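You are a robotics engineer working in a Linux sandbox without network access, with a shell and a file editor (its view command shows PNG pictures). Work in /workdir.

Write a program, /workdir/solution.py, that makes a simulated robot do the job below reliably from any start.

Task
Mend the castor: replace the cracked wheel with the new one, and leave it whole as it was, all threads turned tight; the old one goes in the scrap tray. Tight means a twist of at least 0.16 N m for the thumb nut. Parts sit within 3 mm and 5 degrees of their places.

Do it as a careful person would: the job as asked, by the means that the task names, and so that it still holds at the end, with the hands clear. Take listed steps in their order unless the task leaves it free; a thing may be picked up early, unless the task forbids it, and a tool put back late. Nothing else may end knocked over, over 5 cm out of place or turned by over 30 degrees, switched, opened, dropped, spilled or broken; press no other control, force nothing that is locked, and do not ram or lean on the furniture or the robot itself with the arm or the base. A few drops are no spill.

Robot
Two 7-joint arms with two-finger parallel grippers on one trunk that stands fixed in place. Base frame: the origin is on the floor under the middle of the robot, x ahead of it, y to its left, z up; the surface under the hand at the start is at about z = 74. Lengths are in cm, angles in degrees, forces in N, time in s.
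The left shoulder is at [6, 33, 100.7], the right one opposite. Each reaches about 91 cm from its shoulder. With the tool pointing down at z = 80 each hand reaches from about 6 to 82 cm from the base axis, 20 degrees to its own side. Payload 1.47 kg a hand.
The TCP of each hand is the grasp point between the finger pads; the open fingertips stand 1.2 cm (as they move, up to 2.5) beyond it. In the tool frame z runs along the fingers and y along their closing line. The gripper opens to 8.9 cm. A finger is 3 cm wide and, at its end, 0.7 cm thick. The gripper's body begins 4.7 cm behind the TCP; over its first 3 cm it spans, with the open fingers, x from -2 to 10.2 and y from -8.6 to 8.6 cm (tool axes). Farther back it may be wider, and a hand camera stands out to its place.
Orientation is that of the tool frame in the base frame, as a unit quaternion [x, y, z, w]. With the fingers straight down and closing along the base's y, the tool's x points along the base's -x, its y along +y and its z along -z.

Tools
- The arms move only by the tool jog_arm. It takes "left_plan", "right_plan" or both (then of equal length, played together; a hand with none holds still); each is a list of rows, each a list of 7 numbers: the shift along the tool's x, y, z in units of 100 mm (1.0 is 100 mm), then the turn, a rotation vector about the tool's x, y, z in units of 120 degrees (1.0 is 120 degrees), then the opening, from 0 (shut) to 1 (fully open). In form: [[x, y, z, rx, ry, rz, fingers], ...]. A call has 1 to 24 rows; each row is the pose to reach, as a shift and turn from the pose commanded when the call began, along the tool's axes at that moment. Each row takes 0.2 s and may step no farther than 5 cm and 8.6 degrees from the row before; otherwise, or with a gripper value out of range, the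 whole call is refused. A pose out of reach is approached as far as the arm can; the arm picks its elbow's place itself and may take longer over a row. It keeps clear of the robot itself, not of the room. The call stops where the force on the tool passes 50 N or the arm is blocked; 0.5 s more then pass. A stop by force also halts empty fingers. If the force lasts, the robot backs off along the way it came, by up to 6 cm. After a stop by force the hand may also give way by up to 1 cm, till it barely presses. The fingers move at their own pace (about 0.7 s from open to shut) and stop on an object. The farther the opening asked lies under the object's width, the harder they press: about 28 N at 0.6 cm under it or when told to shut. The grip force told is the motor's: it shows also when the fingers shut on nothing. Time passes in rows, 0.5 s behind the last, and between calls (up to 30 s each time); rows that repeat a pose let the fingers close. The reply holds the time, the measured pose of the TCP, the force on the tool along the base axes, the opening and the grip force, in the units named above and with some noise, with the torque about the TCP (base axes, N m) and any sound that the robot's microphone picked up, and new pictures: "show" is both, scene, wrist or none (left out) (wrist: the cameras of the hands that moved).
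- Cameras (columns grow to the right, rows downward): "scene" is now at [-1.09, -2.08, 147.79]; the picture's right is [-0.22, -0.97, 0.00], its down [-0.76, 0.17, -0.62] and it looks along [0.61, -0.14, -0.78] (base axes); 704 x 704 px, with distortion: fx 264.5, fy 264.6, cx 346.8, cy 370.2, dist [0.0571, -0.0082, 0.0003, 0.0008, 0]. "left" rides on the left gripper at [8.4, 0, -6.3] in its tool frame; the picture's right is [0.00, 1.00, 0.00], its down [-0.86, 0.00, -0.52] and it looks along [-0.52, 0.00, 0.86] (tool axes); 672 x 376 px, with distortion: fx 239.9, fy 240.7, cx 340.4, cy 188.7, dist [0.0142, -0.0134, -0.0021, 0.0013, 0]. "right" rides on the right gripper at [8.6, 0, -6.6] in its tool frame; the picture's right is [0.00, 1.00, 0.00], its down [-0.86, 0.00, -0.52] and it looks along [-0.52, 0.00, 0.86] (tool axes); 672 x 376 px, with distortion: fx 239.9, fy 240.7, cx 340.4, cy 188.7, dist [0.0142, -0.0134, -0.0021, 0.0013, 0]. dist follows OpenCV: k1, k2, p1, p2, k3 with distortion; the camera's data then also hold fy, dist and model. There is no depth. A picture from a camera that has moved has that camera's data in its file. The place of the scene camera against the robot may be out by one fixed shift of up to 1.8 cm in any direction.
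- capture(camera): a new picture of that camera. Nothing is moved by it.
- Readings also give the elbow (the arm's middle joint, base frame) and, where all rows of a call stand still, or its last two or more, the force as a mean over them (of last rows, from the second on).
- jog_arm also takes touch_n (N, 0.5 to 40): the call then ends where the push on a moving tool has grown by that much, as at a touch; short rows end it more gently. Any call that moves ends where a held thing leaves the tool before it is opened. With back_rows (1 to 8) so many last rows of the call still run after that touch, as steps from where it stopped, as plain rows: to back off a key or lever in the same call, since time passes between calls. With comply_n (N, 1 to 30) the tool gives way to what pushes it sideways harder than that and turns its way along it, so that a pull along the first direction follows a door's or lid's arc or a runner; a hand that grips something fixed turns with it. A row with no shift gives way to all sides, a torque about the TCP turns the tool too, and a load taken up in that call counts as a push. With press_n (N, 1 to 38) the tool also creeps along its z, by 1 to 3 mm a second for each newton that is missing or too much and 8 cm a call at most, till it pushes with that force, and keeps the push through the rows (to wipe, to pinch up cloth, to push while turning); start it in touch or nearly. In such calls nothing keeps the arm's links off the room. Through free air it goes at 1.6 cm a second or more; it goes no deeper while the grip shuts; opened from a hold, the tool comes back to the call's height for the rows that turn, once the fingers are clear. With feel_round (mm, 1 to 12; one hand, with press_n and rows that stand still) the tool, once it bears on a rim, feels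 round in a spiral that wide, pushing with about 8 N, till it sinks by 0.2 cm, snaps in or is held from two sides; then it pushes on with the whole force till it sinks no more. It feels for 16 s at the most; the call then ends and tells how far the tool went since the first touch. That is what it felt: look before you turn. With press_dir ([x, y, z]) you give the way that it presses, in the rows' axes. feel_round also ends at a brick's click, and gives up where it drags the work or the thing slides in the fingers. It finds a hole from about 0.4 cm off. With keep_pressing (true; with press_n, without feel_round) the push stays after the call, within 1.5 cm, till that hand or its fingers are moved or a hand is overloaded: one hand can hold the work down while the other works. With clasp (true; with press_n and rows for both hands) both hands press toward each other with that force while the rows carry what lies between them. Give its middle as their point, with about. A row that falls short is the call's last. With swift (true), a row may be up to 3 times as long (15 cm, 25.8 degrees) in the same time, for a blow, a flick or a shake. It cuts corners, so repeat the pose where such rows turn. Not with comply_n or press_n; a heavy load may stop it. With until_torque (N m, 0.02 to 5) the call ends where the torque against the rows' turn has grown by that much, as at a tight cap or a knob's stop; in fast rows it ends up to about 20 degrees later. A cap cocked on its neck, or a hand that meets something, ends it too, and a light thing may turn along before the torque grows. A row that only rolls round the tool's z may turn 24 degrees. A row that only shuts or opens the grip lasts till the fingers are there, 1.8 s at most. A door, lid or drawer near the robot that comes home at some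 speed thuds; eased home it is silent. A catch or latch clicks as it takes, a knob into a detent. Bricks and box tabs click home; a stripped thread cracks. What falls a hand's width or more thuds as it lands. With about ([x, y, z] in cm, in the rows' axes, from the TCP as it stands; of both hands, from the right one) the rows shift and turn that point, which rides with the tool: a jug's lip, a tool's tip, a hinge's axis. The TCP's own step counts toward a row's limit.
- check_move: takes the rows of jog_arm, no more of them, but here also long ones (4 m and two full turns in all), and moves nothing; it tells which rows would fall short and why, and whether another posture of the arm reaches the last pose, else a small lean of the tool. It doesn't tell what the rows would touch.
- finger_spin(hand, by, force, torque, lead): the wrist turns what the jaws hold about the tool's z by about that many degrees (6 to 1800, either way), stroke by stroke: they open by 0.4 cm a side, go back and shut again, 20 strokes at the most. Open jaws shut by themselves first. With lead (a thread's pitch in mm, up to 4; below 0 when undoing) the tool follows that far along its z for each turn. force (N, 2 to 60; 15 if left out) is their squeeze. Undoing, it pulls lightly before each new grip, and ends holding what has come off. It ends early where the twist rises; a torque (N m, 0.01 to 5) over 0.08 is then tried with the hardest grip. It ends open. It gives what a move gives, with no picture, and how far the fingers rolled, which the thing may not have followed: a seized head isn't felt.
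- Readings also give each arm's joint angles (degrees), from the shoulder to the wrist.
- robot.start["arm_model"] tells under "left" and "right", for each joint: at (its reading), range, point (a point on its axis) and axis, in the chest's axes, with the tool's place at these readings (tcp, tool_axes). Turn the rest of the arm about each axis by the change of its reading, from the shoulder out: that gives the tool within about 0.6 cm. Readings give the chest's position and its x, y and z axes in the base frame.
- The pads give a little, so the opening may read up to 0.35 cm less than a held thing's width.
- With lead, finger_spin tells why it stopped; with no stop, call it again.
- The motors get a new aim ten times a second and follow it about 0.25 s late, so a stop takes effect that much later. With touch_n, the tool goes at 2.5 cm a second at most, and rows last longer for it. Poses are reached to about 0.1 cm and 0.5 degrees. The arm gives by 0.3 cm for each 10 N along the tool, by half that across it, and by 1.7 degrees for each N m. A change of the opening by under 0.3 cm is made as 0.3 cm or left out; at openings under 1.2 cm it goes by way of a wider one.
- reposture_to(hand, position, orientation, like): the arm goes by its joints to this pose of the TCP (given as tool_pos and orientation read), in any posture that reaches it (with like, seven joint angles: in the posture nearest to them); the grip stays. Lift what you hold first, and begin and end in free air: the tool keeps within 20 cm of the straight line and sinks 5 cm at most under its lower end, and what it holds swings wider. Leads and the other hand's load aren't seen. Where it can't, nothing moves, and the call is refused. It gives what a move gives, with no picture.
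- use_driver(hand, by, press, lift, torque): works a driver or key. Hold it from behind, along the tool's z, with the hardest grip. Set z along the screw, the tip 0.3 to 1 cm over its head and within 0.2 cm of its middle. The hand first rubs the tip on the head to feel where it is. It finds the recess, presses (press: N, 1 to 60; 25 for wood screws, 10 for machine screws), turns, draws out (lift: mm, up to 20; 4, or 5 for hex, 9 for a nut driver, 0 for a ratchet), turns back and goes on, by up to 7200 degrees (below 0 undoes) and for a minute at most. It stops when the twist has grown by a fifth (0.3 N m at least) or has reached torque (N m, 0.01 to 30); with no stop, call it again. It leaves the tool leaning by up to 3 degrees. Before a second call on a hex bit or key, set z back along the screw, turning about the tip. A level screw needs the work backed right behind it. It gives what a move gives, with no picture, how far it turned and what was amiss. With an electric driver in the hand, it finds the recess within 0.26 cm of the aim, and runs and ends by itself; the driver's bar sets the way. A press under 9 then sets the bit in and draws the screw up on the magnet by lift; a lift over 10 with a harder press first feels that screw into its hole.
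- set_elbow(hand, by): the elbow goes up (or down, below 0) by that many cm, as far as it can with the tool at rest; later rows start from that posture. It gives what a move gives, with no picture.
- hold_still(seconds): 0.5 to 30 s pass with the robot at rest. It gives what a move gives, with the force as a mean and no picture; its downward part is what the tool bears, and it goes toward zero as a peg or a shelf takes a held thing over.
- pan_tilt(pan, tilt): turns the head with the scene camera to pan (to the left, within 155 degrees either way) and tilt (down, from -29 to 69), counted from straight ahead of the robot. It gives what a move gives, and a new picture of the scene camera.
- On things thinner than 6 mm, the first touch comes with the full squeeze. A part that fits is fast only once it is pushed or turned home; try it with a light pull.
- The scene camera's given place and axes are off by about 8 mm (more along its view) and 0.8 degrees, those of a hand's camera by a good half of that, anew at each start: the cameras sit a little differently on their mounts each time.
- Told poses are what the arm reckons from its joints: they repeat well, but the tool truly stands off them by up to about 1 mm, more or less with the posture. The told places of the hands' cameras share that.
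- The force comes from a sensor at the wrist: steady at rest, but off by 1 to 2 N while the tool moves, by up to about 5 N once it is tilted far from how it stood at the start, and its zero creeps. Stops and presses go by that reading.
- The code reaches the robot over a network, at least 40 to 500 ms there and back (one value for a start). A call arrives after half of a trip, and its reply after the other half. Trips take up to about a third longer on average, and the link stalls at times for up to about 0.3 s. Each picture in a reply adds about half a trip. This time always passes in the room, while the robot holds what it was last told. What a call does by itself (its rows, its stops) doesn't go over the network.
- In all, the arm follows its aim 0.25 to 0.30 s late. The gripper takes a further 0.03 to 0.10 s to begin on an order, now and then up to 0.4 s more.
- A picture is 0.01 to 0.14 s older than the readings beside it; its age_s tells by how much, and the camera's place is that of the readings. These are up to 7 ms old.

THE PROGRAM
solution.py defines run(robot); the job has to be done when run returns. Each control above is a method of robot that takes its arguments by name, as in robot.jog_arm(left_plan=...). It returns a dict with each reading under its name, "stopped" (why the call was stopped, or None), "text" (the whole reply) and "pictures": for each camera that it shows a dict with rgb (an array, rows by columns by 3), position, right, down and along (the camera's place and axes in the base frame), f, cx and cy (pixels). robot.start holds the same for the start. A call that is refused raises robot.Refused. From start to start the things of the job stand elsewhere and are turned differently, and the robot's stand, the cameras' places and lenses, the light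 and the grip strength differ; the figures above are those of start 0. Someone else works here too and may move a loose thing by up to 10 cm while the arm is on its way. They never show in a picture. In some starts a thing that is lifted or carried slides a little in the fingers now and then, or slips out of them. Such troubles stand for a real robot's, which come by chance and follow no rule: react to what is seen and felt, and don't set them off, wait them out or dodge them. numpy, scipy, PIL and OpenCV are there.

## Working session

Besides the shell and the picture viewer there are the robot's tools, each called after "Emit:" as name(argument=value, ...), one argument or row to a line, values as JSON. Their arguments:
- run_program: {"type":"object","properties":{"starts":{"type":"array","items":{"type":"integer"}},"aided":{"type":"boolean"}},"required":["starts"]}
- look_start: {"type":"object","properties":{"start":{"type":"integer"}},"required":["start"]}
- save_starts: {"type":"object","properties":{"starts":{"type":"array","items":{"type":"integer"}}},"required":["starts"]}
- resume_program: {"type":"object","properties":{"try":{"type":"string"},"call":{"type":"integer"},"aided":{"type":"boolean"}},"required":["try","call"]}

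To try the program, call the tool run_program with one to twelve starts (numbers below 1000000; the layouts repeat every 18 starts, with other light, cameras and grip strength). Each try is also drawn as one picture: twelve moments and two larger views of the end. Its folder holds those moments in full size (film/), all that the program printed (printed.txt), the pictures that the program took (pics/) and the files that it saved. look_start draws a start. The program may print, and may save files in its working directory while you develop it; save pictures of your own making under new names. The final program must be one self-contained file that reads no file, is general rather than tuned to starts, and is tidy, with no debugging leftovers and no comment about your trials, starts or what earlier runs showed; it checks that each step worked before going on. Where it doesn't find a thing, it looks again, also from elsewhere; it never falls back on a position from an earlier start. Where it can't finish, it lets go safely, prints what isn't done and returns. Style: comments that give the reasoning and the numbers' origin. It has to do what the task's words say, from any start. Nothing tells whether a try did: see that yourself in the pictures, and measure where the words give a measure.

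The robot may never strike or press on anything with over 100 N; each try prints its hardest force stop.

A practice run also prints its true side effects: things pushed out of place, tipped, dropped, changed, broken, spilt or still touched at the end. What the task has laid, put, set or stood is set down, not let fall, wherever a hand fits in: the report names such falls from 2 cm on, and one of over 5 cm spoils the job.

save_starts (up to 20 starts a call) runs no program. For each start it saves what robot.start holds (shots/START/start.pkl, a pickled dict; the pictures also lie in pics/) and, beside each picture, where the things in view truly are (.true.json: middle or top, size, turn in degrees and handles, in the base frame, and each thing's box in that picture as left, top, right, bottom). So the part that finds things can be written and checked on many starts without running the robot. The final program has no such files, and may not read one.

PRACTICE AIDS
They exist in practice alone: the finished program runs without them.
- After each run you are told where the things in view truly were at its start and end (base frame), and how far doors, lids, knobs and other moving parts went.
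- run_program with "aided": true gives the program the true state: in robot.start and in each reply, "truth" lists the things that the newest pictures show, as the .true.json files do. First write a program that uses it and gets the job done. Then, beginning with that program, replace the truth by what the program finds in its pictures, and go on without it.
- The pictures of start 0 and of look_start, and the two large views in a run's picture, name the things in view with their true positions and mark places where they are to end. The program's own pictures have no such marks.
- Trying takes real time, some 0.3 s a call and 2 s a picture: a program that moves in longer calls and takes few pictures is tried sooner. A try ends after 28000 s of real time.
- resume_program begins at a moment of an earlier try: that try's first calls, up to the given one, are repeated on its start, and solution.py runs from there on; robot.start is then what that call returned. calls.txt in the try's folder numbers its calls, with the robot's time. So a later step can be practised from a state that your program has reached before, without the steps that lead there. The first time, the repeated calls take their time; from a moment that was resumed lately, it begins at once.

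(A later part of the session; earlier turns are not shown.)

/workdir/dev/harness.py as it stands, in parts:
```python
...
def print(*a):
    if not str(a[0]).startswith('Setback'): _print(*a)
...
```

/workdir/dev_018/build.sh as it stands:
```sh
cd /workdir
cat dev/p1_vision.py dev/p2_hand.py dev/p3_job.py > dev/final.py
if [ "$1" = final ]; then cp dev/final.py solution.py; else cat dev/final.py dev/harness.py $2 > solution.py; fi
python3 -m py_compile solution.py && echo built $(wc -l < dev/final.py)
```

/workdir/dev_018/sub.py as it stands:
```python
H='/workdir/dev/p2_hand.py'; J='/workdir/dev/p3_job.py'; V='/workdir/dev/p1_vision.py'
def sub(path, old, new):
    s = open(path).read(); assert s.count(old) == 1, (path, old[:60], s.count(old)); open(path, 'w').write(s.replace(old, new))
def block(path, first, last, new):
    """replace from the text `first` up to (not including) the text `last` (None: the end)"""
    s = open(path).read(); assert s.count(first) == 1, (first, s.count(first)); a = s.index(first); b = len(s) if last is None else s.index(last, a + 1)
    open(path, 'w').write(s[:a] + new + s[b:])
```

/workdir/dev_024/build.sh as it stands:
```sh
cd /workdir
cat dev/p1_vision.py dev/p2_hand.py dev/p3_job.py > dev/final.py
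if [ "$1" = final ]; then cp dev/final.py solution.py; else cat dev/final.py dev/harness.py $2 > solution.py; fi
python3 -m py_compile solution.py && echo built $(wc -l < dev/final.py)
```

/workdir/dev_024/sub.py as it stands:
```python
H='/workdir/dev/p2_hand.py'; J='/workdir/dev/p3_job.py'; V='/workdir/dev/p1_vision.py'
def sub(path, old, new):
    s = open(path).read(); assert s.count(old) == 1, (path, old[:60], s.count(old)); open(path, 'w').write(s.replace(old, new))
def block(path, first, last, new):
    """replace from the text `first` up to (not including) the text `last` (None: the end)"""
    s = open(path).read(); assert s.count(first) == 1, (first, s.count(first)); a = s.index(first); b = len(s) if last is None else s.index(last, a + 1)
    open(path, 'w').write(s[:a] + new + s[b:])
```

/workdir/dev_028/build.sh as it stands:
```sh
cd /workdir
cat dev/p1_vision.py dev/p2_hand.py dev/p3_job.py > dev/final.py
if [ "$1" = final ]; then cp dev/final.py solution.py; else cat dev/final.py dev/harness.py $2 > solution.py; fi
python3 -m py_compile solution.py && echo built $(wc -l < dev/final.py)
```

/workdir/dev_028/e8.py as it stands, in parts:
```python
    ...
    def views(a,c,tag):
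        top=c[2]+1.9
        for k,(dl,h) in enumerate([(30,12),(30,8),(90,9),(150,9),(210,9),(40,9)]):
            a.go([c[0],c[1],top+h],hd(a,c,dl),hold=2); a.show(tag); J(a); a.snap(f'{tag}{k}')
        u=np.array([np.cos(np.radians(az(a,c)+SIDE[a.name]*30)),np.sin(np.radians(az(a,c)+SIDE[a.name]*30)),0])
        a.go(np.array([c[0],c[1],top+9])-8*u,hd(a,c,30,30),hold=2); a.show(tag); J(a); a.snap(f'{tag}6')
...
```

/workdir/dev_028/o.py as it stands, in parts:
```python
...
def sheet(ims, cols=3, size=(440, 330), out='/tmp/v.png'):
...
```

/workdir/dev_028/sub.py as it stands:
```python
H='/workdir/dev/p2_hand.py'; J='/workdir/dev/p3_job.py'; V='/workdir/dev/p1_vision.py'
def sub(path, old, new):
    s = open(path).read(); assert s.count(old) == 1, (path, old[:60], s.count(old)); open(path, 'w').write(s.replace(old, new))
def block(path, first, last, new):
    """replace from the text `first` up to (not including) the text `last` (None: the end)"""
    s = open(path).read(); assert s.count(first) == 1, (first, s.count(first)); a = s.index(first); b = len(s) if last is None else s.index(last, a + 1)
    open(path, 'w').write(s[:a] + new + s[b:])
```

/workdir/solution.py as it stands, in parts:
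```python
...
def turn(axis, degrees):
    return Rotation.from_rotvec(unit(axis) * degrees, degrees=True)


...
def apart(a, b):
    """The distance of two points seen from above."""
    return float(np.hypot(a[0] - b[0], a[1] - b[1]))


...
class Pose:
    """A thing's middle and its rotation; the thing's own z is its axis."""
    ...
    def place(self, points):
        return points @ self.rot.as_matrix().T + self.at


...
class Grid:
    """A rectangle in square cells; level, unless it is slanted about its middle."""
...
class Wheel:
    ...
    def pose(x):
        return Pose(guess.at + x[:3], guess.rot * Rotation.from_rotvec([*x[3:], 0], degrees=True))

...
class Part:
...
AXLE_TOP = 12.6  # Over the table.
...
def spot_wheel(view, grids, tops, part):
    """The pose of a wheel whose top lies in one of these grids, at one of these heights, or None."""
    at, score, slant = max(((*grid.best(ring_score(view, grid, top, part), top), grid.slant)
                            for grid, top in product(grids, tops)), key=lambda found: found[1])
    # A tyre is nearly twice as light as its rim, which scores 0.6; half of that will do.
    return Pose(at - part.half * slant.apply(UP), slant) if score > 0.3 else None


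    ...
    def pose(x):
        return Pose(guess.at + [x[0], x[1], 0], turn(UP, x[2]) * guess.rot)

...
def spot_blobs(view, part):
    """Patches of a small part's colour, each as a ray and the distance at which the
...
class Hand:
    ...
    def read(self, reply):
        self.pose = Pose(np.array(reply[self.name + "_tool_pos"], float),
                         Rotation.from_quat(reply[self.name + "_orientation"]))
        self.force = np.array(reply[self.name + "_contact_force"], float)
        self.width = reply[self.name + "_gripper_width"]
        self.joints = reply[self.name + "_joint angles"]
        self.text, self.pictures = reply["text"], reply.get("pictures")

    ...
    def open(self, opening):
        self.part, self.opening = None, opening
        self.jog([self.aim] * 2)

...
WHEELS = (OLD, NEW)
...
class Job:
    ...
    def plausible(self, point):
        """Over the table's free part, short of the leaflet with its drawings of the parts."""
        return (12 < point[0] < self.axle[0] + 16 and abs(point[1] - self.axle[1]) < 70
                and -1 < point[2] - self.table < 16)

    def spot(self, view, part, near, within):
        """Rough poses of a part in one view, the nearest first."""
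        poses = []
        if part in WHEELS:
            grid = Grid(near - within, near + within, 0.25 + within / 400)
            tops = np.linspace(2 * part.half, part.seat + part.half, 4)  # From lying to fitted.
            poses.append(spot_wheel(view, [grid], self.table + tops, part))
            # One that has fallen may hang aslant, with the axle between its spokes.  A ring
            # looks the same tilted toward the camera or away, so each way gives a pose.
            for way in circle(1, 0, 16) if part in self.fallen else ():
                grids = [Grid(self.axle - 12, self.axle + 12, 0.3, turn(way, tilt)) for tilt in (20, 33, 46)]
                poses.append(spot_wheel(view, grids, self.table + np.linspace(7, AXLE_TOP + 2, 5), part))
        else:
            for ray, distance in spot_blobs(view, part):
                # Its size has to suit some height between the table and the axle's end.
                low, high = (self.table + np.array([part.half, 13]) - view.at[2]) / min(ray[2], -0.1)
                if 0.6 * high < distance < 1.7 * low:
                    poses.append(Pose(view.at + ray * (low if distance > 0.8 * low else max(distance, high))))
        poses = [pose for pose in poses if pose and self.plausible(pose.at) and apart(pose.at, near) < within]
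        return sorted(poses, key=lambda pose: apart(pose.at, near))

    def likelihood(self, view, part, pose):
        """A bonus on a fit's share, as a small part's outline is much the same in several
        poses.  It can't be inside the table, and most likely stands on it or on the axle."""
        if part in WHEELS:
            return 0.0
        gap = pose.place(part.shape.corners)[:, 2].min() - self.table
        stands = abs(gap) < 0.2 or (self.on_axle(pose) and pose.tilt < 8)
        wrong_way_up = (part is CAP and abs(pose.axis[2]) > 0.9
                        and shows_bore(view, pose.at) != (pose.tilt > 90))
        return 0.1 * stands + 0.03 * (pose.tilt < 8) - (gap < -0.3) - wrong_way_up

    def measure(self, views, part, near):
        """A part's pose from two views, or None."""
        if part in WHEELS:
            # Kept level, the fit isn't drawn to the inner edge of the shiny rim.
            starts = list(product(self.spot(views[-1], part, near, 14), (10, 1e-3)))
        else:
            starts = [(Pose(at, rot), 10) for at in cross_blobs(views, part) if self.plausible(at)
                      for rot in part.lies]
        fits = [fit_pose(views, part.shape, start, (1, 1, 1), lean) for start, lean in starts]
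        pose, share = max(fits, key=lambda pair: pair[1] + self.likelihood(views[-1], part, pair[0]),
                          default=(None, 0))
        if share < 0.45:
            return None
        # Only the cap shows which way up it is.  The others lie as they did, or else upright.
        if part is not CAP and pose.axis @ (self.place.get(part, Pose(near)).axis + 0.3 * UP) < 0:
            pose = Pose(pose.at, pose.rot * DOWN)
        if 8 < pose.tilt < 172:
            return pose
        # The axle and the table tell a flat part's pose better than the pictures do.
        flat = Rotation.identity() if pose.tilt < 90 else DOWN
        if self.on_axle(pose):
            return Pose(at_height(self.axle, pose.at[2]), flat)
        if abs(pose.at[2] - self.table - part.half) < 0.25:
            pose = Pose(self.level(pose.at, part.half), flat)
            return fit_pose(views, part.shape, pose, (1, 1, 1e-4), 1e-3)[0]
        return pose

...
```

```bash
cd /workdir; cat > /tmp/ed.py <<'E'
exec(open('/workdir/dev/sub.py').read())
block(J, '    def spot(self, view', '    def likelihood(', '''    def spot(self, view, part, near, within):
        """Rough poses of a part in one view, the nearest first."""
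        poses = []
        if part in WHEELS:
            grid = Grid(near - within, near + within, 0.25 + within / 400)
            tops = np.linspace(2 * part.half, part.seat + part.half, 4)  # From lying to fitted.
            poses.append(spot_wheel(view, [grid], self.table + tops, part))
            # One that has fallen may hang aslant, with the axle between its spokes.  A ring
            # looks the same tilted toward the camera or away, so each way gives a pose.
            for way in circle(1, 0, 16) if part in self.fallen else ():
                grids = [Grid(self.axle - 12, self.axle + 12, 0.3, turn(way, tilt))
                         for tilt in (20, 35, 50)]
                poses.append(spot_wheel(view, grids, self.table + np.linspace(7, AXLE_TOP + 2, 5), part))
        else:
            for ray, distance in spot_blobs(view, part):
                # Its size has to suit some height between the table and the axle's end.
                low, high = (self.table + np.array([part.half, 13]) - view.at[2]) / min(ray[2], -0.1)
                if 0.6 * high < distance < 1.7 * low:
                    distance = low if distance > 0.8 * low else max(distance, high)
                    poses.append(Pose(view.at + ray * distance))
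        return sorted((pose for pose in poses
                       if pose and self.plausible(pose.at) and apart(pose.at, near) < within),
                      key=lambda pose: apart(pose.at, near))

''')
sub(J, '''            # Kept level, the fit isn't drawn to the inner edge of the shiny rim.
            starts = list(product(self.spot(views[-1], part, near, 14), (10, 1e-3)))
''', '''            rough = self.spot(views[-1], part, near, 14)
            if part in self.strays:  # Its last pose is the best start for one that hangs aslant.
                rough.append(self.place[part])
            # With its lean held, the fit isn't drawn to the inner edge of the shiny rim.
            starts = list(product(rough, (10, 1e-3)))
''')
E
python3 /tmp/ed.py; sh dev/build.sh final; awk 'length>108{print FILENAME": "FNR": "length}' solution.py; python3 -m pyflakes solution.py 2>&1 | head; grep -n -i -E 'truth|open\(|pickle|start [0-9]|trial|debug' solution.py; cp -r dev dev_031
```

```text
built 1475
python3.13: No module named pyflakes
644:    def open(self, opening):
834:            hand.open(FULL_OPEN)
877:        hand.open(0.0)
1205:        hand.open(part.width + 1.8)
1435:                hand.open(min(hand.width + 1.8, FULL_OPEN))
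```

Emit:
run_program(
  starts=[2000,2001,2002,2003,2004,2005,2006,2007,2008,2009,2010,2011],
)

```text
start 2000: the program ran to its end; ended at 914 s after 301 calls; force stops 0; side effects: none; picture: runs/031_start2000/film.png
truly, at the start (base frame, cm): new wheel middle [62.3, 24.0, 75.9], turned -29.0 degrees; brass collar middle [61.0, -10.0, 83.1], turned -90.0 degrees; thumb nut middle [61.0, -10.0, 84.4], turned -90.0 degrees; axle cap middle [61.0, -10.0, 86.5], turned -90.0 degrees; cracked wheel middle [61.0, -10.0, 80.7], turned -90.0 degrees; scrap tray top [50.3, -43.8, 74.4], turned -85.0 degrees; scrap tray middle [50.3, -43.8, 75.5], turned -85.0 degrees
truly, at the end (base frame, cm): axle spacer middle [61.0, -10.0, 78.2], turned -90.0 degrees; new wheel middle [61.0, -10.0, 80.7], turned -83.0 degrees; brass collar middle [61.0, -10.1, 83.1], turned -91.0 degrees; thumb nut middle [61.0, -10.0, 84.4], turned -86.0 degrees; axle cap middle [61.0, -10.0, 86.6], turned -82.0 degrees; cracked wheel middle [50.3, -43.7, 76.3], turned -126.0 degrees; scrap tray top [50.3, -43.8, 74.4], turned -85.0 degrees; scrap tray middle [50.3, -43.8, 75.5], turned -85.0 degrees
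Setback: the cap has left the fingers.
Setback: the new wheel has left the fingers.
Done: the castor is mended and the cracked wheel is in the tray.

start 2001: the program ran to its end; ended at 862 s after 294 calls; force stops 0; side effects: none; picture: runs/031_start2001/film.png
truly, at the start (base frame, cm): new wheel middle [60.1, 16.4, 75.9], turned -167.0 degrees; brass collar middle [61.0, -5.0, 83.1], turned -90.0 degrees; thumb nut middle [61.0, -5.0, 84.4], turned -90.0 degrees; axle cap middle [61.0, -5.0, 86.5], turned -90.0 degrees; cracked wheel middle [61.0, -5.0, 80.7], turned -90.0 degrees; scrap tray top [47.9, -34.2, 74.4], turned -115.0 degrees; scrap tray middle [47.9, -34.2, 75.5], turned -115.0 degrees
truly, at the end (base frame, cm): axle spacer middle [61.0, -5.0, 78.2], turned -90.0 degrees; new wheel middle [61.0, -5.0, 80.7], turned 148.0 degrees; brass collar middle [61.0, -5.0, 83.1], turned -90.0 degrees; thumb nut middle [61.0, -5.0, 84.4], turned -85.0 degrees; axle cap middle [61.0, -5.0, 86.6], turned -89.0 degrees; cracked wheel middle [47.9, -34.1, 76.3], turned -119.0 degrees; scrap tray top [47.9, -34.2, 74.4], turned -115.0 degrees; scrap tray middle [47.9, -34.2, 75.5], turned -115.0 degrees; lid middle [93.0, -61.0, 89.3], turned -105.0 degrees
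Done: the castor is mended and the cracked wheel is in the tray.

start 2002: the program ran to its end; ended at 990 s after 298 calls; force stops 0; side effects: none; picture: runs/031_start2002/film.png
truly, at the start (base frame, cm): new wheel middle [58.0, 24.0, 75.9], turned 97.0 degrees; brass collar middle [61.0, 0.0, 83.1], turned -90.0 degrees; thumb nut middle [61.0, 0.0, 84.4], turned -90.0 degrees; axle cap middle [61.0, 0.0, 86.5], turned -90.0 degrees; cracked wheel middle [61.0, 0.0, 80.7], turned -90.0 degrees; scrap tray top [58.1, -31.6, 74.4], turned -100.0 degrees; scrap tray middle [58.1, -31.6, 75.5], turned -100.0 degrees
truly, at the end (base frame, cm): new wheel middle [61.0, -0.1, 80.7], turned 76.0 degrees; brass collar middle [61.0, 0.0, 83.1], turned -86.0 degrees; thumb nut middle [61.0, 0.0, 84.4], turned 94.0 degrees; axle cap middle [61.0, 0.0, 86.5], turned -90.0 degrees; cracked wheel middle [58.1, -31.5, 76.3], turned -148.0 degrees; scrap tray top [58.1, -31.6, 74.4], turned -100.0 degrees; scrap tray middle [58.1, -31.6, 75.5], turned -100.0 degrees; lid middle [93.0, -56.0, 89.3], turned -105.0 degrees
Done: the castor is mended and the cracked wheel is in the tray.

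start 2003: the program ran to its end; ended at 919 s after 316 calls; force stops 0; side effects: none; picture: runs/031_start2003/film.png
truly, at the start (base frame, cm): new wheel middle [64.1, 17.9, 75.9], turned -100.0 degrees; brass collar middle [66.0, -5.0, 83.1], turned -90.0 degrees; thumb nut middle [66.0, -5.0, 84.4], turned -90.0 degrees; axle cap middle [66.0, -5.0, 86.5], turned -90.0 degrees; cracked wheel middle [66.0, -5.0, 80.7], turned -90.0 degrees; scrap tray top [52.8, -32.0, 74.4], turned -123.0 degrees; scrap tray middle [52.8, -32.0, 75.5], turned -123.0 degrees
truly, at the end (base frame, cm): axle spacer middle [66.0, -5.0, 78.2], turned -90.0 degrees; new wheel middle [66.0, -5.0, 80.7], turned -156.0 degrees; brass collar middle [66.0, -5.0, 83.1], turned -91.0 degrees; thumb nut middle [66.0, -5.0, 84.4], turned -77.0 degrees; axle cap middle [66.0, -5.0, 86.6], turned -89.0 degrees; cracked wheel middle [52.7, -31.9, 76.3], turned -114.0 degrees; scrap tray top [52.8, -32.0, 74.4], turned -123.0 degrees; scrap tray middle [52.8, -32.0, 75.5], turned -123.0 degrees
Setback: the fingers shut to 2.01 cm, not on the new wheel.
Done: the castor is mended and the cracked wheel is in the tray.

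start 2004: the program ran to its end; ended at 866 s after 293 calls; force stops 0; side effects: none; picture: runs/031_start2004/film.png
truly, at the start (base frame, cm): new wheel middle [64.4, 33.8, 75.9], turned -23.0 degrees; brass collar middle [66.0, -5.0, 83.1], turned -90.0 degrees; thumb nut middle [66.0, -5.0, 84.4], turned -90.0 degrees; axle cap middle [66.0, -5.0, 86.5], turned -90.0 degrees; cracked wheel middle [66.0, -5.0, 80.7], turned -90.0 degrees; scrap tray top [63.0, -36.2, 74.4], turned -110.0 degrees; scrap tray middle [63.0, -36.2, 75.5], turned -110.0 degrees
truly, at the end (base frame, cm): axle spacer middle [71.4, -25.7, 75.1], turned 176.0 degrees; new wheel middle [65.9, -5.0, 79.5], turned -81.0 degrees; brass collar middle [66.0, -5.0, 81.9], turned -91.0 degrees; thumb nut middle [66.0, -5.0, 84.4], turned -85.0 degrees; axle cap middle [66.0, -5.0, 86.5], turned -90.0 degrees; cracked wheel middle [63.1, -36.0, 76.3], turned -118.0 degrees; scrap tray top [63.0, -36.2, 74.4], turned -110.0 degrees; scrap tray middle [63.0, -36.2, 75.5], turned -110.0 degrees
Done: the castor is mended and the cracked wheel is in the tray.

start 2005: the program ran to its end; ended at 1021 s after 349 calls; force stops 0; side effects: none; picture: runs/031_start2005/film.png
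truly, at the start (base frame, cm): new wheel middle [61.4, 28.7, 75.9], turned 76.0 degrees; brass collar middle [66.0, 10.0, 83.1], turned -90.0 degrees; thumb nut middle [66.0, 10.0, 84.4], turned -90.0 degrees; axle cap middle [66.0, 10.0, 86.5], turned -90.0 degrees; cracked wheel middle [66.0, 10.0, 80.7], turned -90.0 degrees; scrap tray top [61.0, -24.1, 74.4], turned -82.0 degrees; scrap tray middle [61.0, -24.1, 75.5], turned -82.0 degrees
truly, at the end (base frame, cm): new wheel middle [66.0, 10.0, 80.7], turned 60.0 degrees; brass collar middle [66.0, 10.0, 83.1], turned -83.0 degrees; thumb nut middle [66.0, 10.0, 84.4], turned 164.0 degrees; axle cap middle [66.0, 10.0, 86.5], turned -90.0 degrees; cracked wheel middle [60.9, -24.1, 76.3], turned -149.0 degrees; scrap tray top [61.0, -24.1, 74.4], turned -82.0 degrees; scrap tray middle [61.0, -24.1, 75.5], turned -82.0 degrees
Setback: the thumb nut has left the fingers.
Setback: the cracked wheel has left the fingers.
Setback: the cracked wheel has left the fingers.
Done: the castor is mended and the cracked wheel is in the tray.

start 2006: the program ran to its end; ended at 940 s after 301 calls; force stops 0; side effects: none; picture: runs/031_start2006/film.png
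truly, at the start (base frame, cm): new wheel middle [66.7, 27.9, 75.9], turned 61.0 degrees; brass collar middle [61.0, 0.0, 83.1], turned -90.0 degrees; thumb nut middle [61.0, 0.0, 84.4], turned -90.0 degrees; axle cap middle [61.0, 0.0, 86.5], turned -90.0 degrees; cracked wheel middle [61.0, 0.0, 80.7], turned -90.0 degrees; scrap tray top [58.6, -36.0, 74.4], turned -61.0 degrees
truly, at the end (base frame, cm): new wheel middle [61.0, 0.0, 80.7], turned 35.0 degrees; brass collar middle [61.0, 0.0, 83.1], turned -88.0 degrees; thumb nut middle [61.0, 0.0, 84.4], turned 92.0 degrees; axle cap middle [61.0, 0.0, 86.6], turned -90.0 degrees; cracked wheel middle [58.7, -35.9, 76.3], turned -153.0 degrees; scrap tray top [58.6, -36.0, 74.4], turned -61.0 degrees; scrap tray middle [58.6, -36.0, 75.5], turned -61.0 degrees; lid middle [93.0, -56.0, 89.3], turned -105.0 degrees
Done: the castor is mended and the cracked wheel is in the tray.

start 2007: the program ran to its end; ended at 943 s after 319 calls; force stops 0; side effects: none; picture: runs/031_start2007/film.png
truly, at the start (base frame, cm): new wheel middle [61.1, 28.7, 75.9], turned 81.0 degrees; brass collar middle [61.0, 0.0, 83.1], turned -90.0 degrees; thumb nut middle [61.0, 0.0, 84.4], turned -90.0 degrees; axle cap middle [61.0, 0.0, 86.5], turned -90.0 degrees; cracked wheel middle [61.0, 0.0, 80.7], turned -90.0 degrees; scrap tray top [51.9, -28.1, 74.4], turned -112.0 degrees; scrap tray middle [51.9, -28.1, 75.5], turned -112.0 degrees
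truly, at the end (base frame, cm): new wheel middle [61.0, 0.0, 80.7], turned 48.0 degrees; brass collar middle [61.0, 0.0, 83.1], turned -88.0 degrees; thumb nut middle [61.0, 0.0, 84.4], turned 98.0 degrees; axle cap middle [61.0, 0.0, 86.5], turned -90.0 degrees; cracked wheel middle [51.8, -28.1, 76.3], turned -142.0 degrees; scrap tray top [51.9, -28.1, 74.4], turned -112.0 degrees; scrap tray middle [51.9, -28.1, 75.5], turned -112.0 degrees; lid middle [93.0, -56.0, 89.3], turned -105.0 degrees
Setback: the fingers met something on their way to the new wheel.
Done: the castor is mended and the cracked wheel is in the tray.

start 2008: the program ran to its end; ended at 942 s after 324 calls; force stops 0; side effects: none; picture: runs/031_start2008/film.png
truly, at the start (base frame, cm): new wheel middle [65.4, 24.7, 75.9], turned 81.0 degrees; brass collar middle [61.0, 0.0, 83.1], turned -90.0 degrees; thumb nut middle [61.0, 0.0, 84.4], turned -90.0 degrees; axle cap middle [61.0, 0.0, 86.5], turned -90.0 degrees; cracked wheel middle [61.0, 0.0, 80.7], turned -90.0 degrees; scrap tray top [54.0, -33.4, 74.4], turned -77.0 degrees; scrap tray middle [54.0, -33.4, 75.5], turned -77.0 degrees
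truly, at the end (base frame, cm): new wheel middle [61.0, 0.0, 80.7], turned 59.0 degrees; brass collar middle [61.0, 0.0, 83.1], turned -87.0 degrees; thumb nut middle [61.0, 0.0, 84.4], turned 101.0 degrees; axle cap middle [61.0, 0.0, 86.5], turned -90.0 degrees; cracked wheel middle [54.0, -33.3, 76.3], turned -149.0 degrees; scrap tray top [54.0, -33.4, 74.4], turned -77.0 degrees; scrap tray middle [54.0, -33.4, 75.5], turned -77.0 degrees; lid middle [93.0, -56.0, 89.3], turned -105.0 degrees
Setback: the fingers shut to 0.0 cm, not on the thumb nut.
Done: the castor is mended and the cracked wheel is in the tray.

start 2009: the program ran to its end; ended at 1088 s after 367 calls; force stops 0; side effects: none; picture: runs/031_start2009/film.png
truly, at the start (base frame, cm): new wheel middle [66.2, 28.2, 75.9], turned 14.0 degrees; brass collar middle [71.0, 10.0, 83.1], turned -90.0 degrees; thumb nut middle [71.0, 10.0, 84.4], turned -90.0 degrees; axle cap middle [71.0, 10.0, 86.5], turned -90.0 degrees; cracked wheel middle [71.0, 10.0, 80.7], turned -90.0 degrees; scrap tray top [59.5, -24.1, 74.4], turned -78.0 degrees; scrap tray middle [59.5, -24.1, 75.5], turned -78.0 degrees
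truly, at the end (base frame, cm): new wheel middle [71.0, 10.0, 80.7], turned -2.0 degrees; brass collar middle [71.0, 10.0, 83.1], turned -90.0 degrees; thumb nut middle [71.0, 10.0, 84.4], turned 92.0 degrees; axle cap middle [71.0, 10.0, 86.6], turned -63.0 degrees; cracked wheel middle [59.5, -24.0, 76.3], turned -136.0 degrees; scrap tray top [59.5, -24.1, 74.4], turned -78.0 degrees; scrap tray middle [59.5, -24.1, 75.5], turned -78.0 degrees
Done: the castor is mended and the cracked wheel is in the tray.

start 2010: the program ran to its end; ended at 1096 s after 347 calls; force stops 0; side effects: none; picture: runs/031_start2010/film.png
truly, at the start (base frame, cm): new wheel middle [62.4, 27.4, 75.9], turned 179.0 degrees; brass collar middle [66.0, 5.0, 83.1], turned -90.0 degrees; thumb nut middle [66.0, 5.0, 84.4], turned -90.0 degrees; axle cap middle [66.0, 5.0, 86.5], turned -90.0 degrees; cracked wheel middle [66.0, 5.0, 80.7], turned -90.0 degrees; scrap tray top [53.0, -23.7, 74.4], turned -60.0 degrees; scrap tray middle [53.0, -23.7, 75.5], turned -60.0 degrees
truly, at the end (base frame, cm): new wheel middle [66.0, 5.0, 80.7], turned 161.0 degrees; brass collar middle [66.0, 5.0, 83.1], turned -48.0 degrees; thumb nut middle [66.0, 5.0, 84.4], turned 84.0 degrees; axle cap middle [66.0, 5.0, 86.5], turned -90.0 degrees; cracked wheel middle [53.0, -23.6, 76.3], turned -136.0 degrees; scrap tray top [53.0, -23.7, 74.4], turned -60.0 degrees; scrap tray middle [53.0, -23.7, 75.5], turned -60.0 degrees
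Setback: the cracked wheel has left the fingers.
Setback: the new wheel has left the fingers.
Done: the castor is mended and the cracked wheel is in the tray.

start 2011: the program ran to its end; ended at 994 s after 318 calls; force stops 0; side effects: none; picture: runs/031_start2011/film.png
truly, at the start (base frame, cm): new wheel middle [51.9, 25.5, 75.9], turned -15.0 degrees; brass collar middle [61.0, 10.0, 83.1], turned -90.0 degrees; thumb nut middle [61.0, 10.0, 84.4], turned -90.0 degrees; axle cap middle [61.0, 10.0, 86.5], turned -90.0 degrees; cracked wheel middle [61.0, 10.0, 80.7], turned -90.0 degrees; scrap tray top [57.3, -19.5, 74.4], turned -84.0 degrees; scrap tray middle [57.3, -19.5, 75.5], turned -84.0 degrees
truly, at the end (base frame, cm): new wheel middle [61.0, 10.0, 80.7], turned -34.0 degrees; brass collar middle [61.0, 10.1, 83.1], turned -81.0 degrees; thumb nut middle [61.0, 10.0, 84.4], turned 83.0 degrees; axle cap middle [61.0, 10.0, 86.5], turned -90.0 degrees; cracked wheel middle [57.3, -19.4, 76.3], turned -139.0 degrees; scrap tray top [57.3, -19.5, 74.4], turned -84.0 degrees; lid middle [93.0, -46.0, 89.3], turned -105.0 degrees; scrap tray middle [57.3, -19.5, 75.5], turned -84.0 degrees
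Setback: the new wheel has left the fingers.
Done: the castor is mended and the cracked wheel is in the tray.
```

View /workdir/runs/031_start2004/film.png

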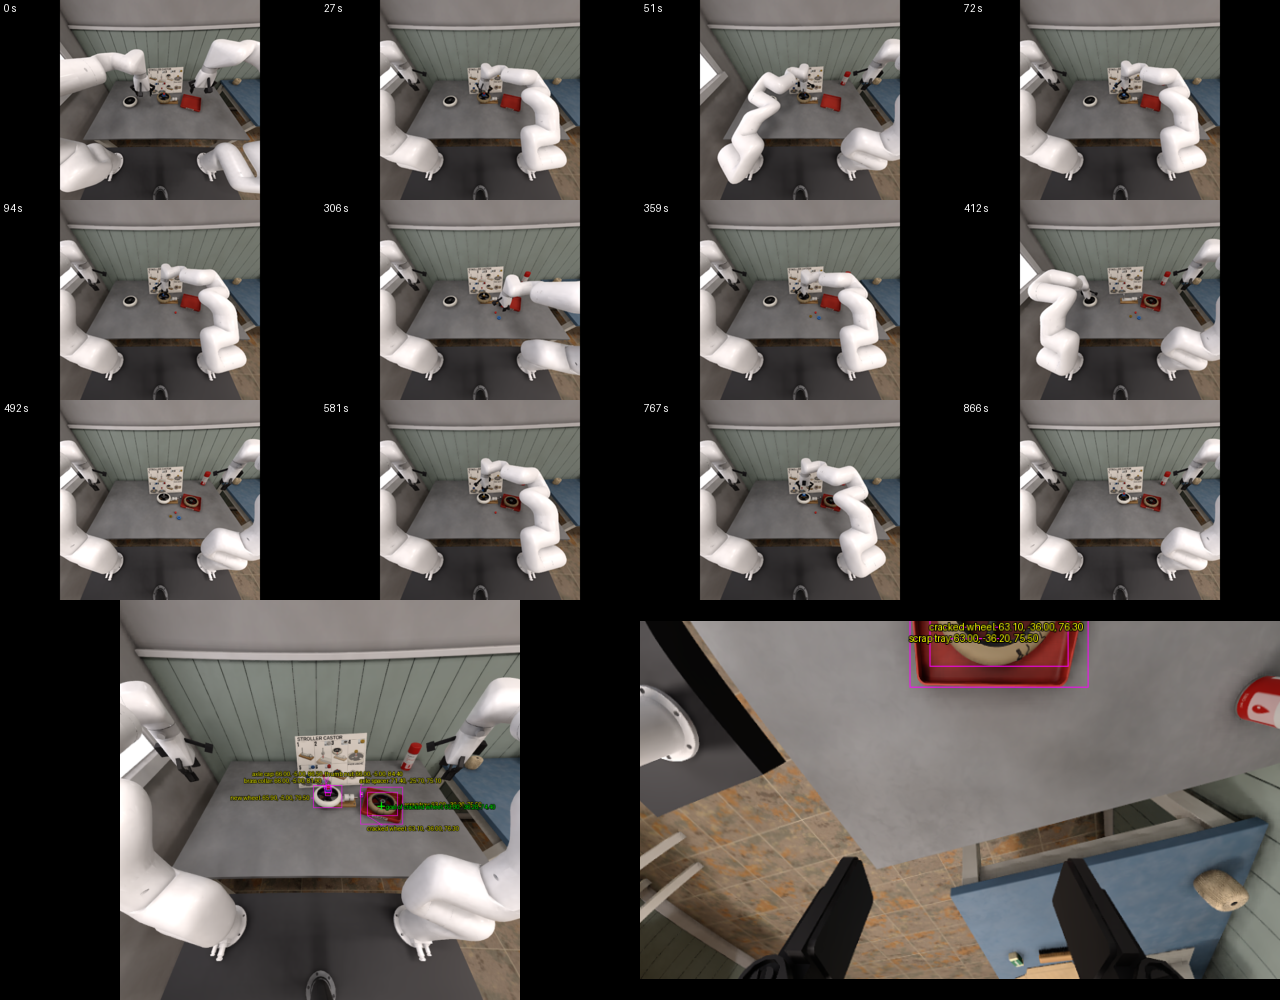

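```bash
cd /workdir; cp solution.py dev/solution_031.py; ls runs/031_start2004 runs/031_start2004/pics | head -150 | tr '\n' ' '; sed -n 70,112p runs/031_start2004/calls.txt | cut -c1-160
```

```text
runs/031_start2004: calls.txt film film.png pics printed.txt solution.py  runs/031_start2004/pics: 000_left.json 000_left.png 000_right.json 000_right.png 000_scene.json 000_scene.png 006_scene.json 006_scene.png 008_right.json 008_right.png 011_right.json 011_right.png 013_right.json 013_right.png 016_right.json 016_right.png 027_left.json 027_left.png 029_left.json 029_left.png 032_left.json 032_left.png 036_scene.json 036_scene.png 045_right.json 045_right.png 055_scene.json 055_scene.png 069_right.json 069_right.png 078_scene.json 078_scene.png 085_right.json 085_right.png 094_scene.json 094_scene.png 096_right.json 096_right.png 098_right.json 098_right.png 107_right.json 107_right.png 117_right.json 117_right.png 119_right.json 119_right.png 122_scene.json 122_scene.png 123_scene.json 123_scene.png 125_left.json 125_left.png 127_left.json 127_left.png 133_left.json 133_left.png 139_left.json 139_left.png 147_scene.json 147_scene.png 149_right.json 149_right.png 151_right.json 151_right.png 157_right.json 157_right.png 163_right.json 163_right.png 165_right.json 165_right.png 168_right.json 168_right.png 178_right.json 178_right.png 180_right.json 180_right.png 183_scene.json 183_scene.png 185_right.json 185_right.png 187_right.json 187_right.png 194_right.json 194_right.png 200_right.json 200_right.png 202_right.json 202_right.png 205_right.json 205_right.png 214_right.json 214_right.png 216_right.json 216_right.png 220_scene.json 220_scene.png 222_right.json 222_right.png 224_right.json 224_right.png 231_right.json 231_right.png 236_right.json 236_right.png 239_right.json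 239_right.png 242_right.json 242_right.png 251_right.json 251_right.png 253_right.json 253_right.png 270_right.json 270_right.png 272_right.json 272_right.png 275_scene.json 275_scene.png 277_right.json 277_right.png 279_right.json 279_right.png 286_right.json 286_right.png 291_right.json 291_right.png 293_right.json 293_right.png 296_right.json 296_right.png 305_right.json 305_right.png 307_right.json 307_right.png 324_scene.json 324_scene.png 70 329.1 s jog_arm
71 331.2 s jog_arm
72 332.4 s jog_arm
73 333.4 s jog_arm
74 334.8 s jog_arm
75 337.8 s jog_arm
76 338.9 s pan_tilt
77 343.5 s jog_arm
78 344.3 s jog_arm
79 346.6 s jog_arm
80 347.4 s jog_arm
81 349.5 s jog_arm
82 352.3 s jog_arm
83 355.9 s jog_arm
84 358.6 s jog_arm
85 360.2 s jog_arm
86 364.8 s jog_arm
87 367.8 s jog_arm
88 368.6 s jog_arm
89 369.5 s jog_arm
90 371.7 s jog_arm
91 374.0 s jog_arm
92 375.2 s jog_arm
93 376.2 s jog_arm
94 377.4 s jog_arm
95 378.8 s jog_arm
96 381.0 s jog_arm
97 381.8 s jog_arm
98 384.3 s jog_arm
99 385.1 s jog_arm
100 386.4 s jog_arm
101 388.4 s jog_arm
102 389.5 s pan_tilt
103 390.6 s pan_tilt
104 394.5 s jog_arm
105 395.3 s jog_arm
106 397.7 s jog_arm
107 398.5 s jog_arm
108 400.9 s jog_arm
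109 401.9 s jog_arm
110 406.5 s jog_arm
111 409.1 s jog_arm
112 410.7 s jog_arm
```

```bash
cd /workdir; cat > /tmp/a.py <<'E'
exec(open('/workdir/dev/o.py').read())
ims=[]
for n in ['085_right','096_right','107_right','117_right','119_right','122_scene','163_right','178_right','180_right','214_right','251_right','307_right']:
    im=cv2.imread(f'runs/031_start2004/pics/{n}.png')
    im=cv2.resize(im[270:420,280:540],None,fx=3,fy=3,interpolation=cv2.INTER_CUBIC) if 'scene' in n else np.ascontiguousarray(im[::-1,::-1])
    ims.append((im,n))
sheet(ims,cols=3,size=(640,360))
E
python3 /tmp/a.py
```

```text
(no output)
```

View /tmp/v.png

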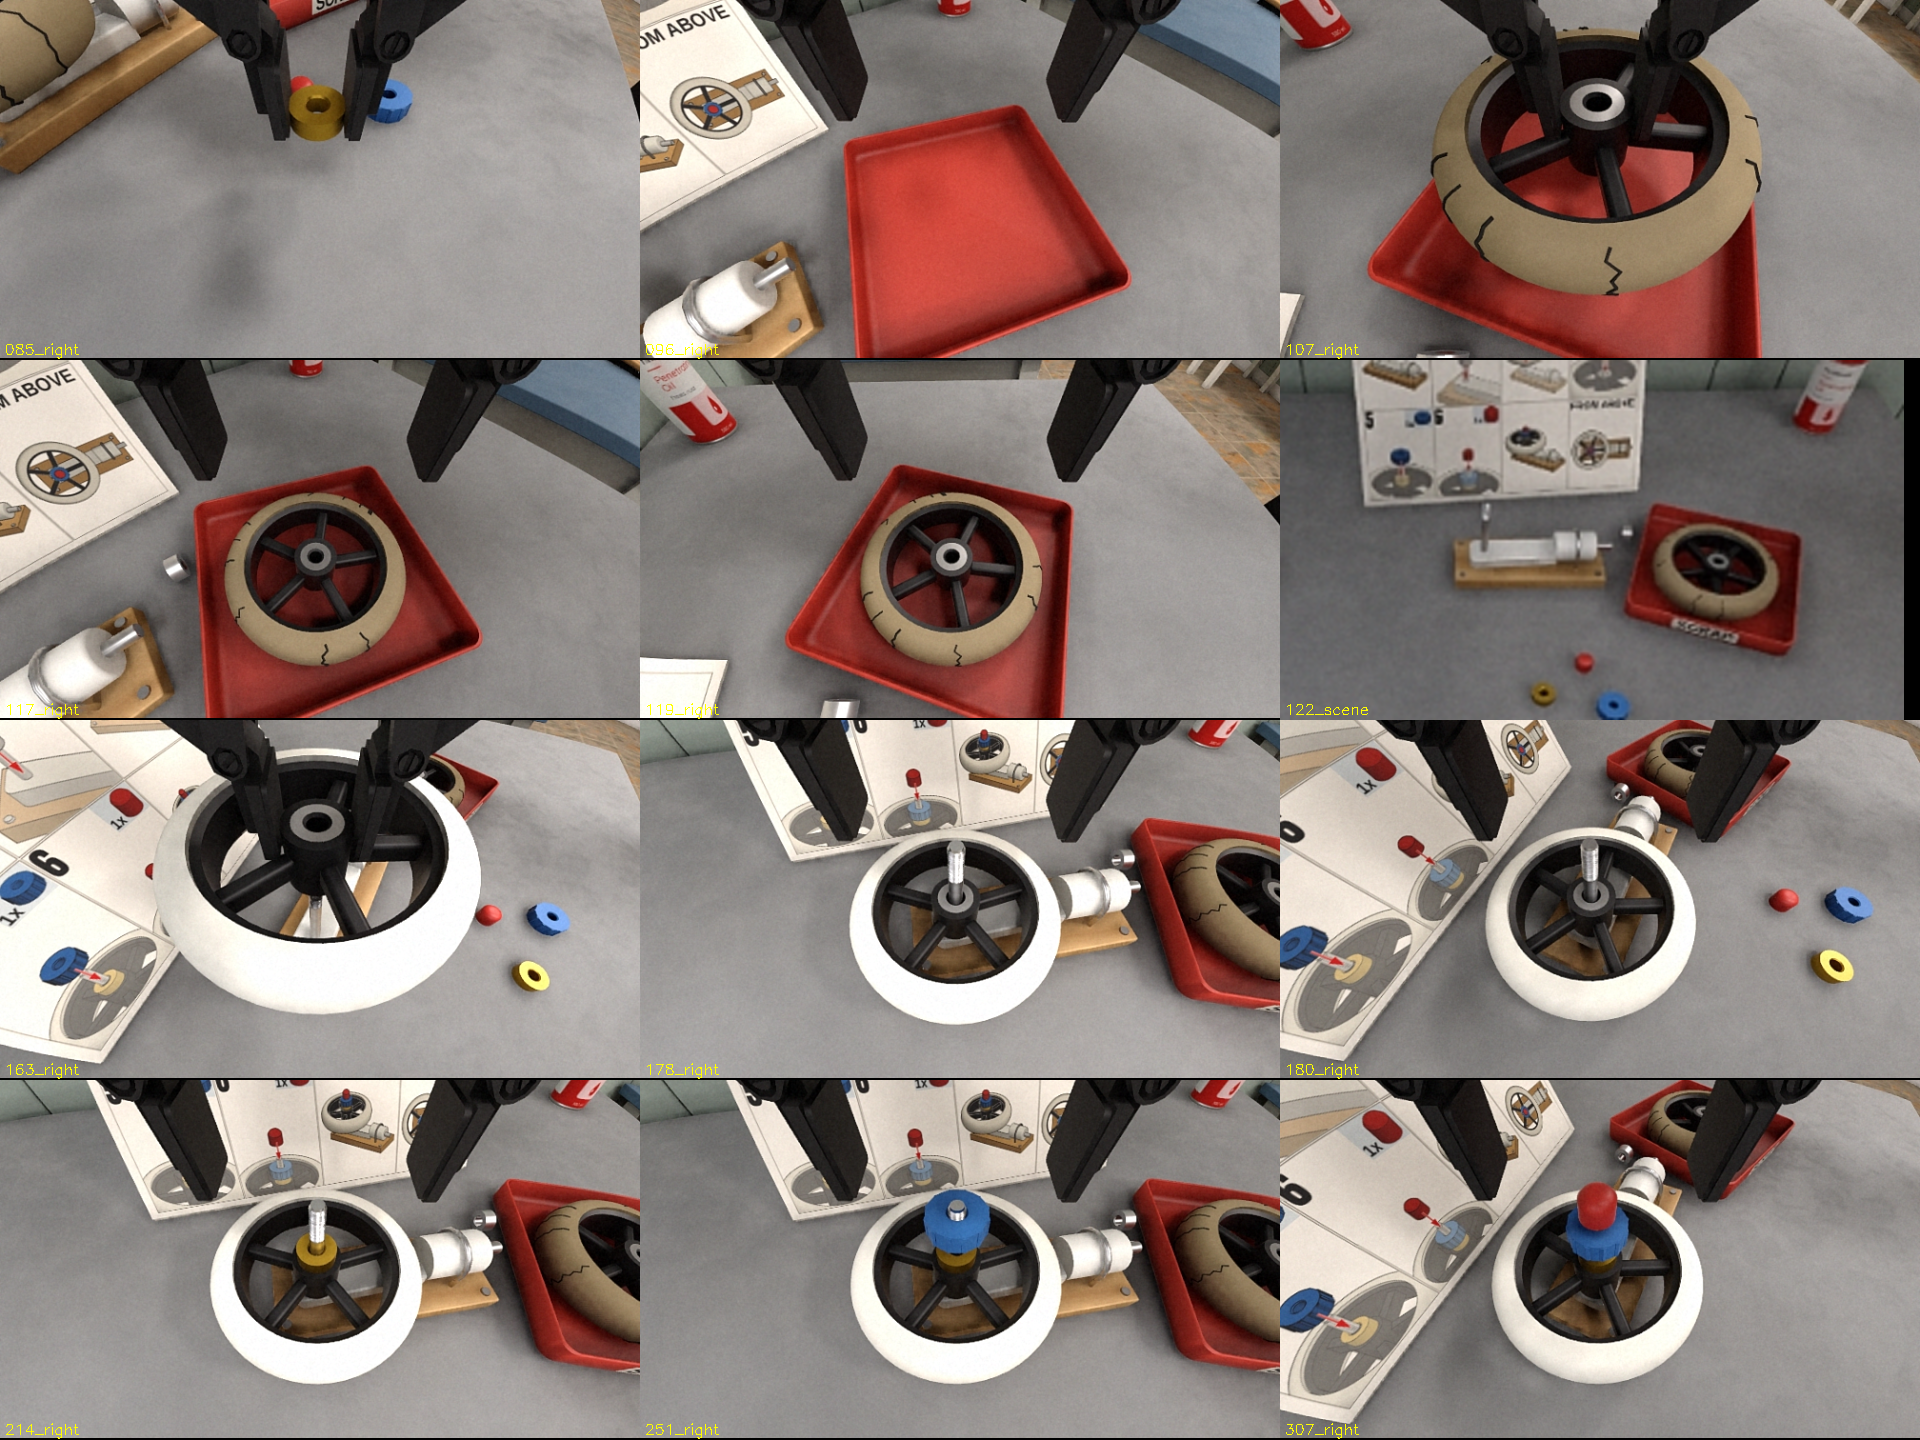

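```bash
cd /workdir; cat > solution.py <<'E'
def run(robot):
    s = robot.start
    print(s['time'], s['right_tool_pos'], s['right_contact_force'], s['right_gripper_width'], s['text'][-200:])
    for cam in ('scene', 'right', 'left'):
        r = robot.capture(camera=cam)
        print(cam, [t for t in r.get('truth') or [] if 'spacer' in t['name'] or 'cracked' in t['name']])
E
grep -h -A3 spacer shots/*/pics/*.true.json 2>/dev/null | head -20; grep -l spacer runs/*/log.txt | head -3
```

```text
(no output)
```

Emit:
resume_program(
  try="031_start2004",
  call=86,
  aided=true,
)

```text
start 2004: the program ran to its end; ended at 365 s after 3 calls; force stops 0; side effects: sw worn is still touched; picture: runs/032_start2004/film.png
truly, at the start (base frame, cm): new wheel middle [64.4, 33.8, 75.9], turned -23.0 degrees; brass collar middle [66.0, -5.0, 83.1], turned -90.0 degrees; thumb nut middle [66.0, -5.0, 84.4], turned -90.0 degrees; axle cap middle [66.0, -5.0, 86.5], turned -90.0 degrees; cracked wheel middle [66.0, -5.0, 80.7], turned -90.0 degrees; scrap tray top [63.0, -36.2, 74.4], turned -110.0 degrees; scrap tray middle [63.0, -36.2, 75.5], turned -110.0 degrees
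truly, at the end (base frame, cm): new wheel middle [64.4, 33.8, 75.9], turned -23.0 degrees; brass collar middle [44.5, -11.5, 74.5], turned -86.0 degrees; thumb nut middle [42.6, -19.6, 74.7], turned -92.0 degrees; axle cap middle [49.0, -17.0, 74.9], turned -95.0 degrees; cracked wheel middle [66.1, -5.0, 89.8], turned -90.0 degrees; scrap tray top [63.0, -36.2, 74.4], turned -110.0 degrees; leaflet middle [89.5, -7.7, 87.3], turned -86.0 degrees; scrap tray middle [63.0, -36.2, 75.5], turned -110.0 degrees
364.8 [66.05, -5.02, 93.06] [0.2, -0.2, -2.1] 3.55 8.42]
right joints allow a turn about the tool's z of: [280.0, -100.0]
chest position: [0.01, -0.01, 100.69]
chest axes: [[1.0, 0.0, 0.0], [0.0, 1.0, 0.0], [0.0, 0.0, 1.0]]
head pan, tilt: [0.0, 49.9]
scene [{'name': 'cracked wheel', 'centre': [66.1, -5.0, 89.8], 'size': [16.0, 16.0, 3.8], 'yaw': -90.0, 'tilt': 0, 'foot_top_z': [87.9, 91.8]}]
right [{'name': 'cracked wheel', 'centre': [66.1, -5.0, 89.8], 'size': [16.0, 16.0, 3.8], 'yaw': -90.0, 'tilt': 0, 'foot_top_z': [87.9, 91.8]}]
left [{'name': 'cracked wheel', 'centre': [66.1, -5.0, 89.8], 'size': [16.0, 16.0, 3.8], 'yaw': -90.0, 'tilt': 0, 'foot_top_z': [87.9, 91.8]}]
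```

```bash
cd /workdir; ls runs/032_start2004 runs/032_start2004/pics; cat > /tmp/a.py <<'E'
exec(open('/workdir/dev/o.py').read())
ims=[]
for f in sorted(glob.glob('runs/032_start2004/pics/*.png'))[-3:]:
    im=cv2.imread(f)
    if 'scene' in f: im=cv2.resize(im[270:420,280:480],None,fx=4,fy=4,interpolation=cv2.INTER_CUBIC)
    else: im=np.ascontiguousarray(im[::-1,::-1])
    ims.append((im,os.path.basename(f)))
sheet(ims,cols=2,size=(900,560))
E
python3 /tmp/a.py; grep -h "spacer" runs/*/printed.txt | head -3; grep -rh '"axle spacer"' -A12 runs/*/pics/*.true.json 2>/dev/null | head -30
```

```text
runs/032_start2004:
calls.txt
film
film.png
pics
printed.txt
solution.py

runs/032_start2004/pics:
109_scene.json
109_scene.png
110_right.json
110_right.png
111_left.json
111_left.png
```

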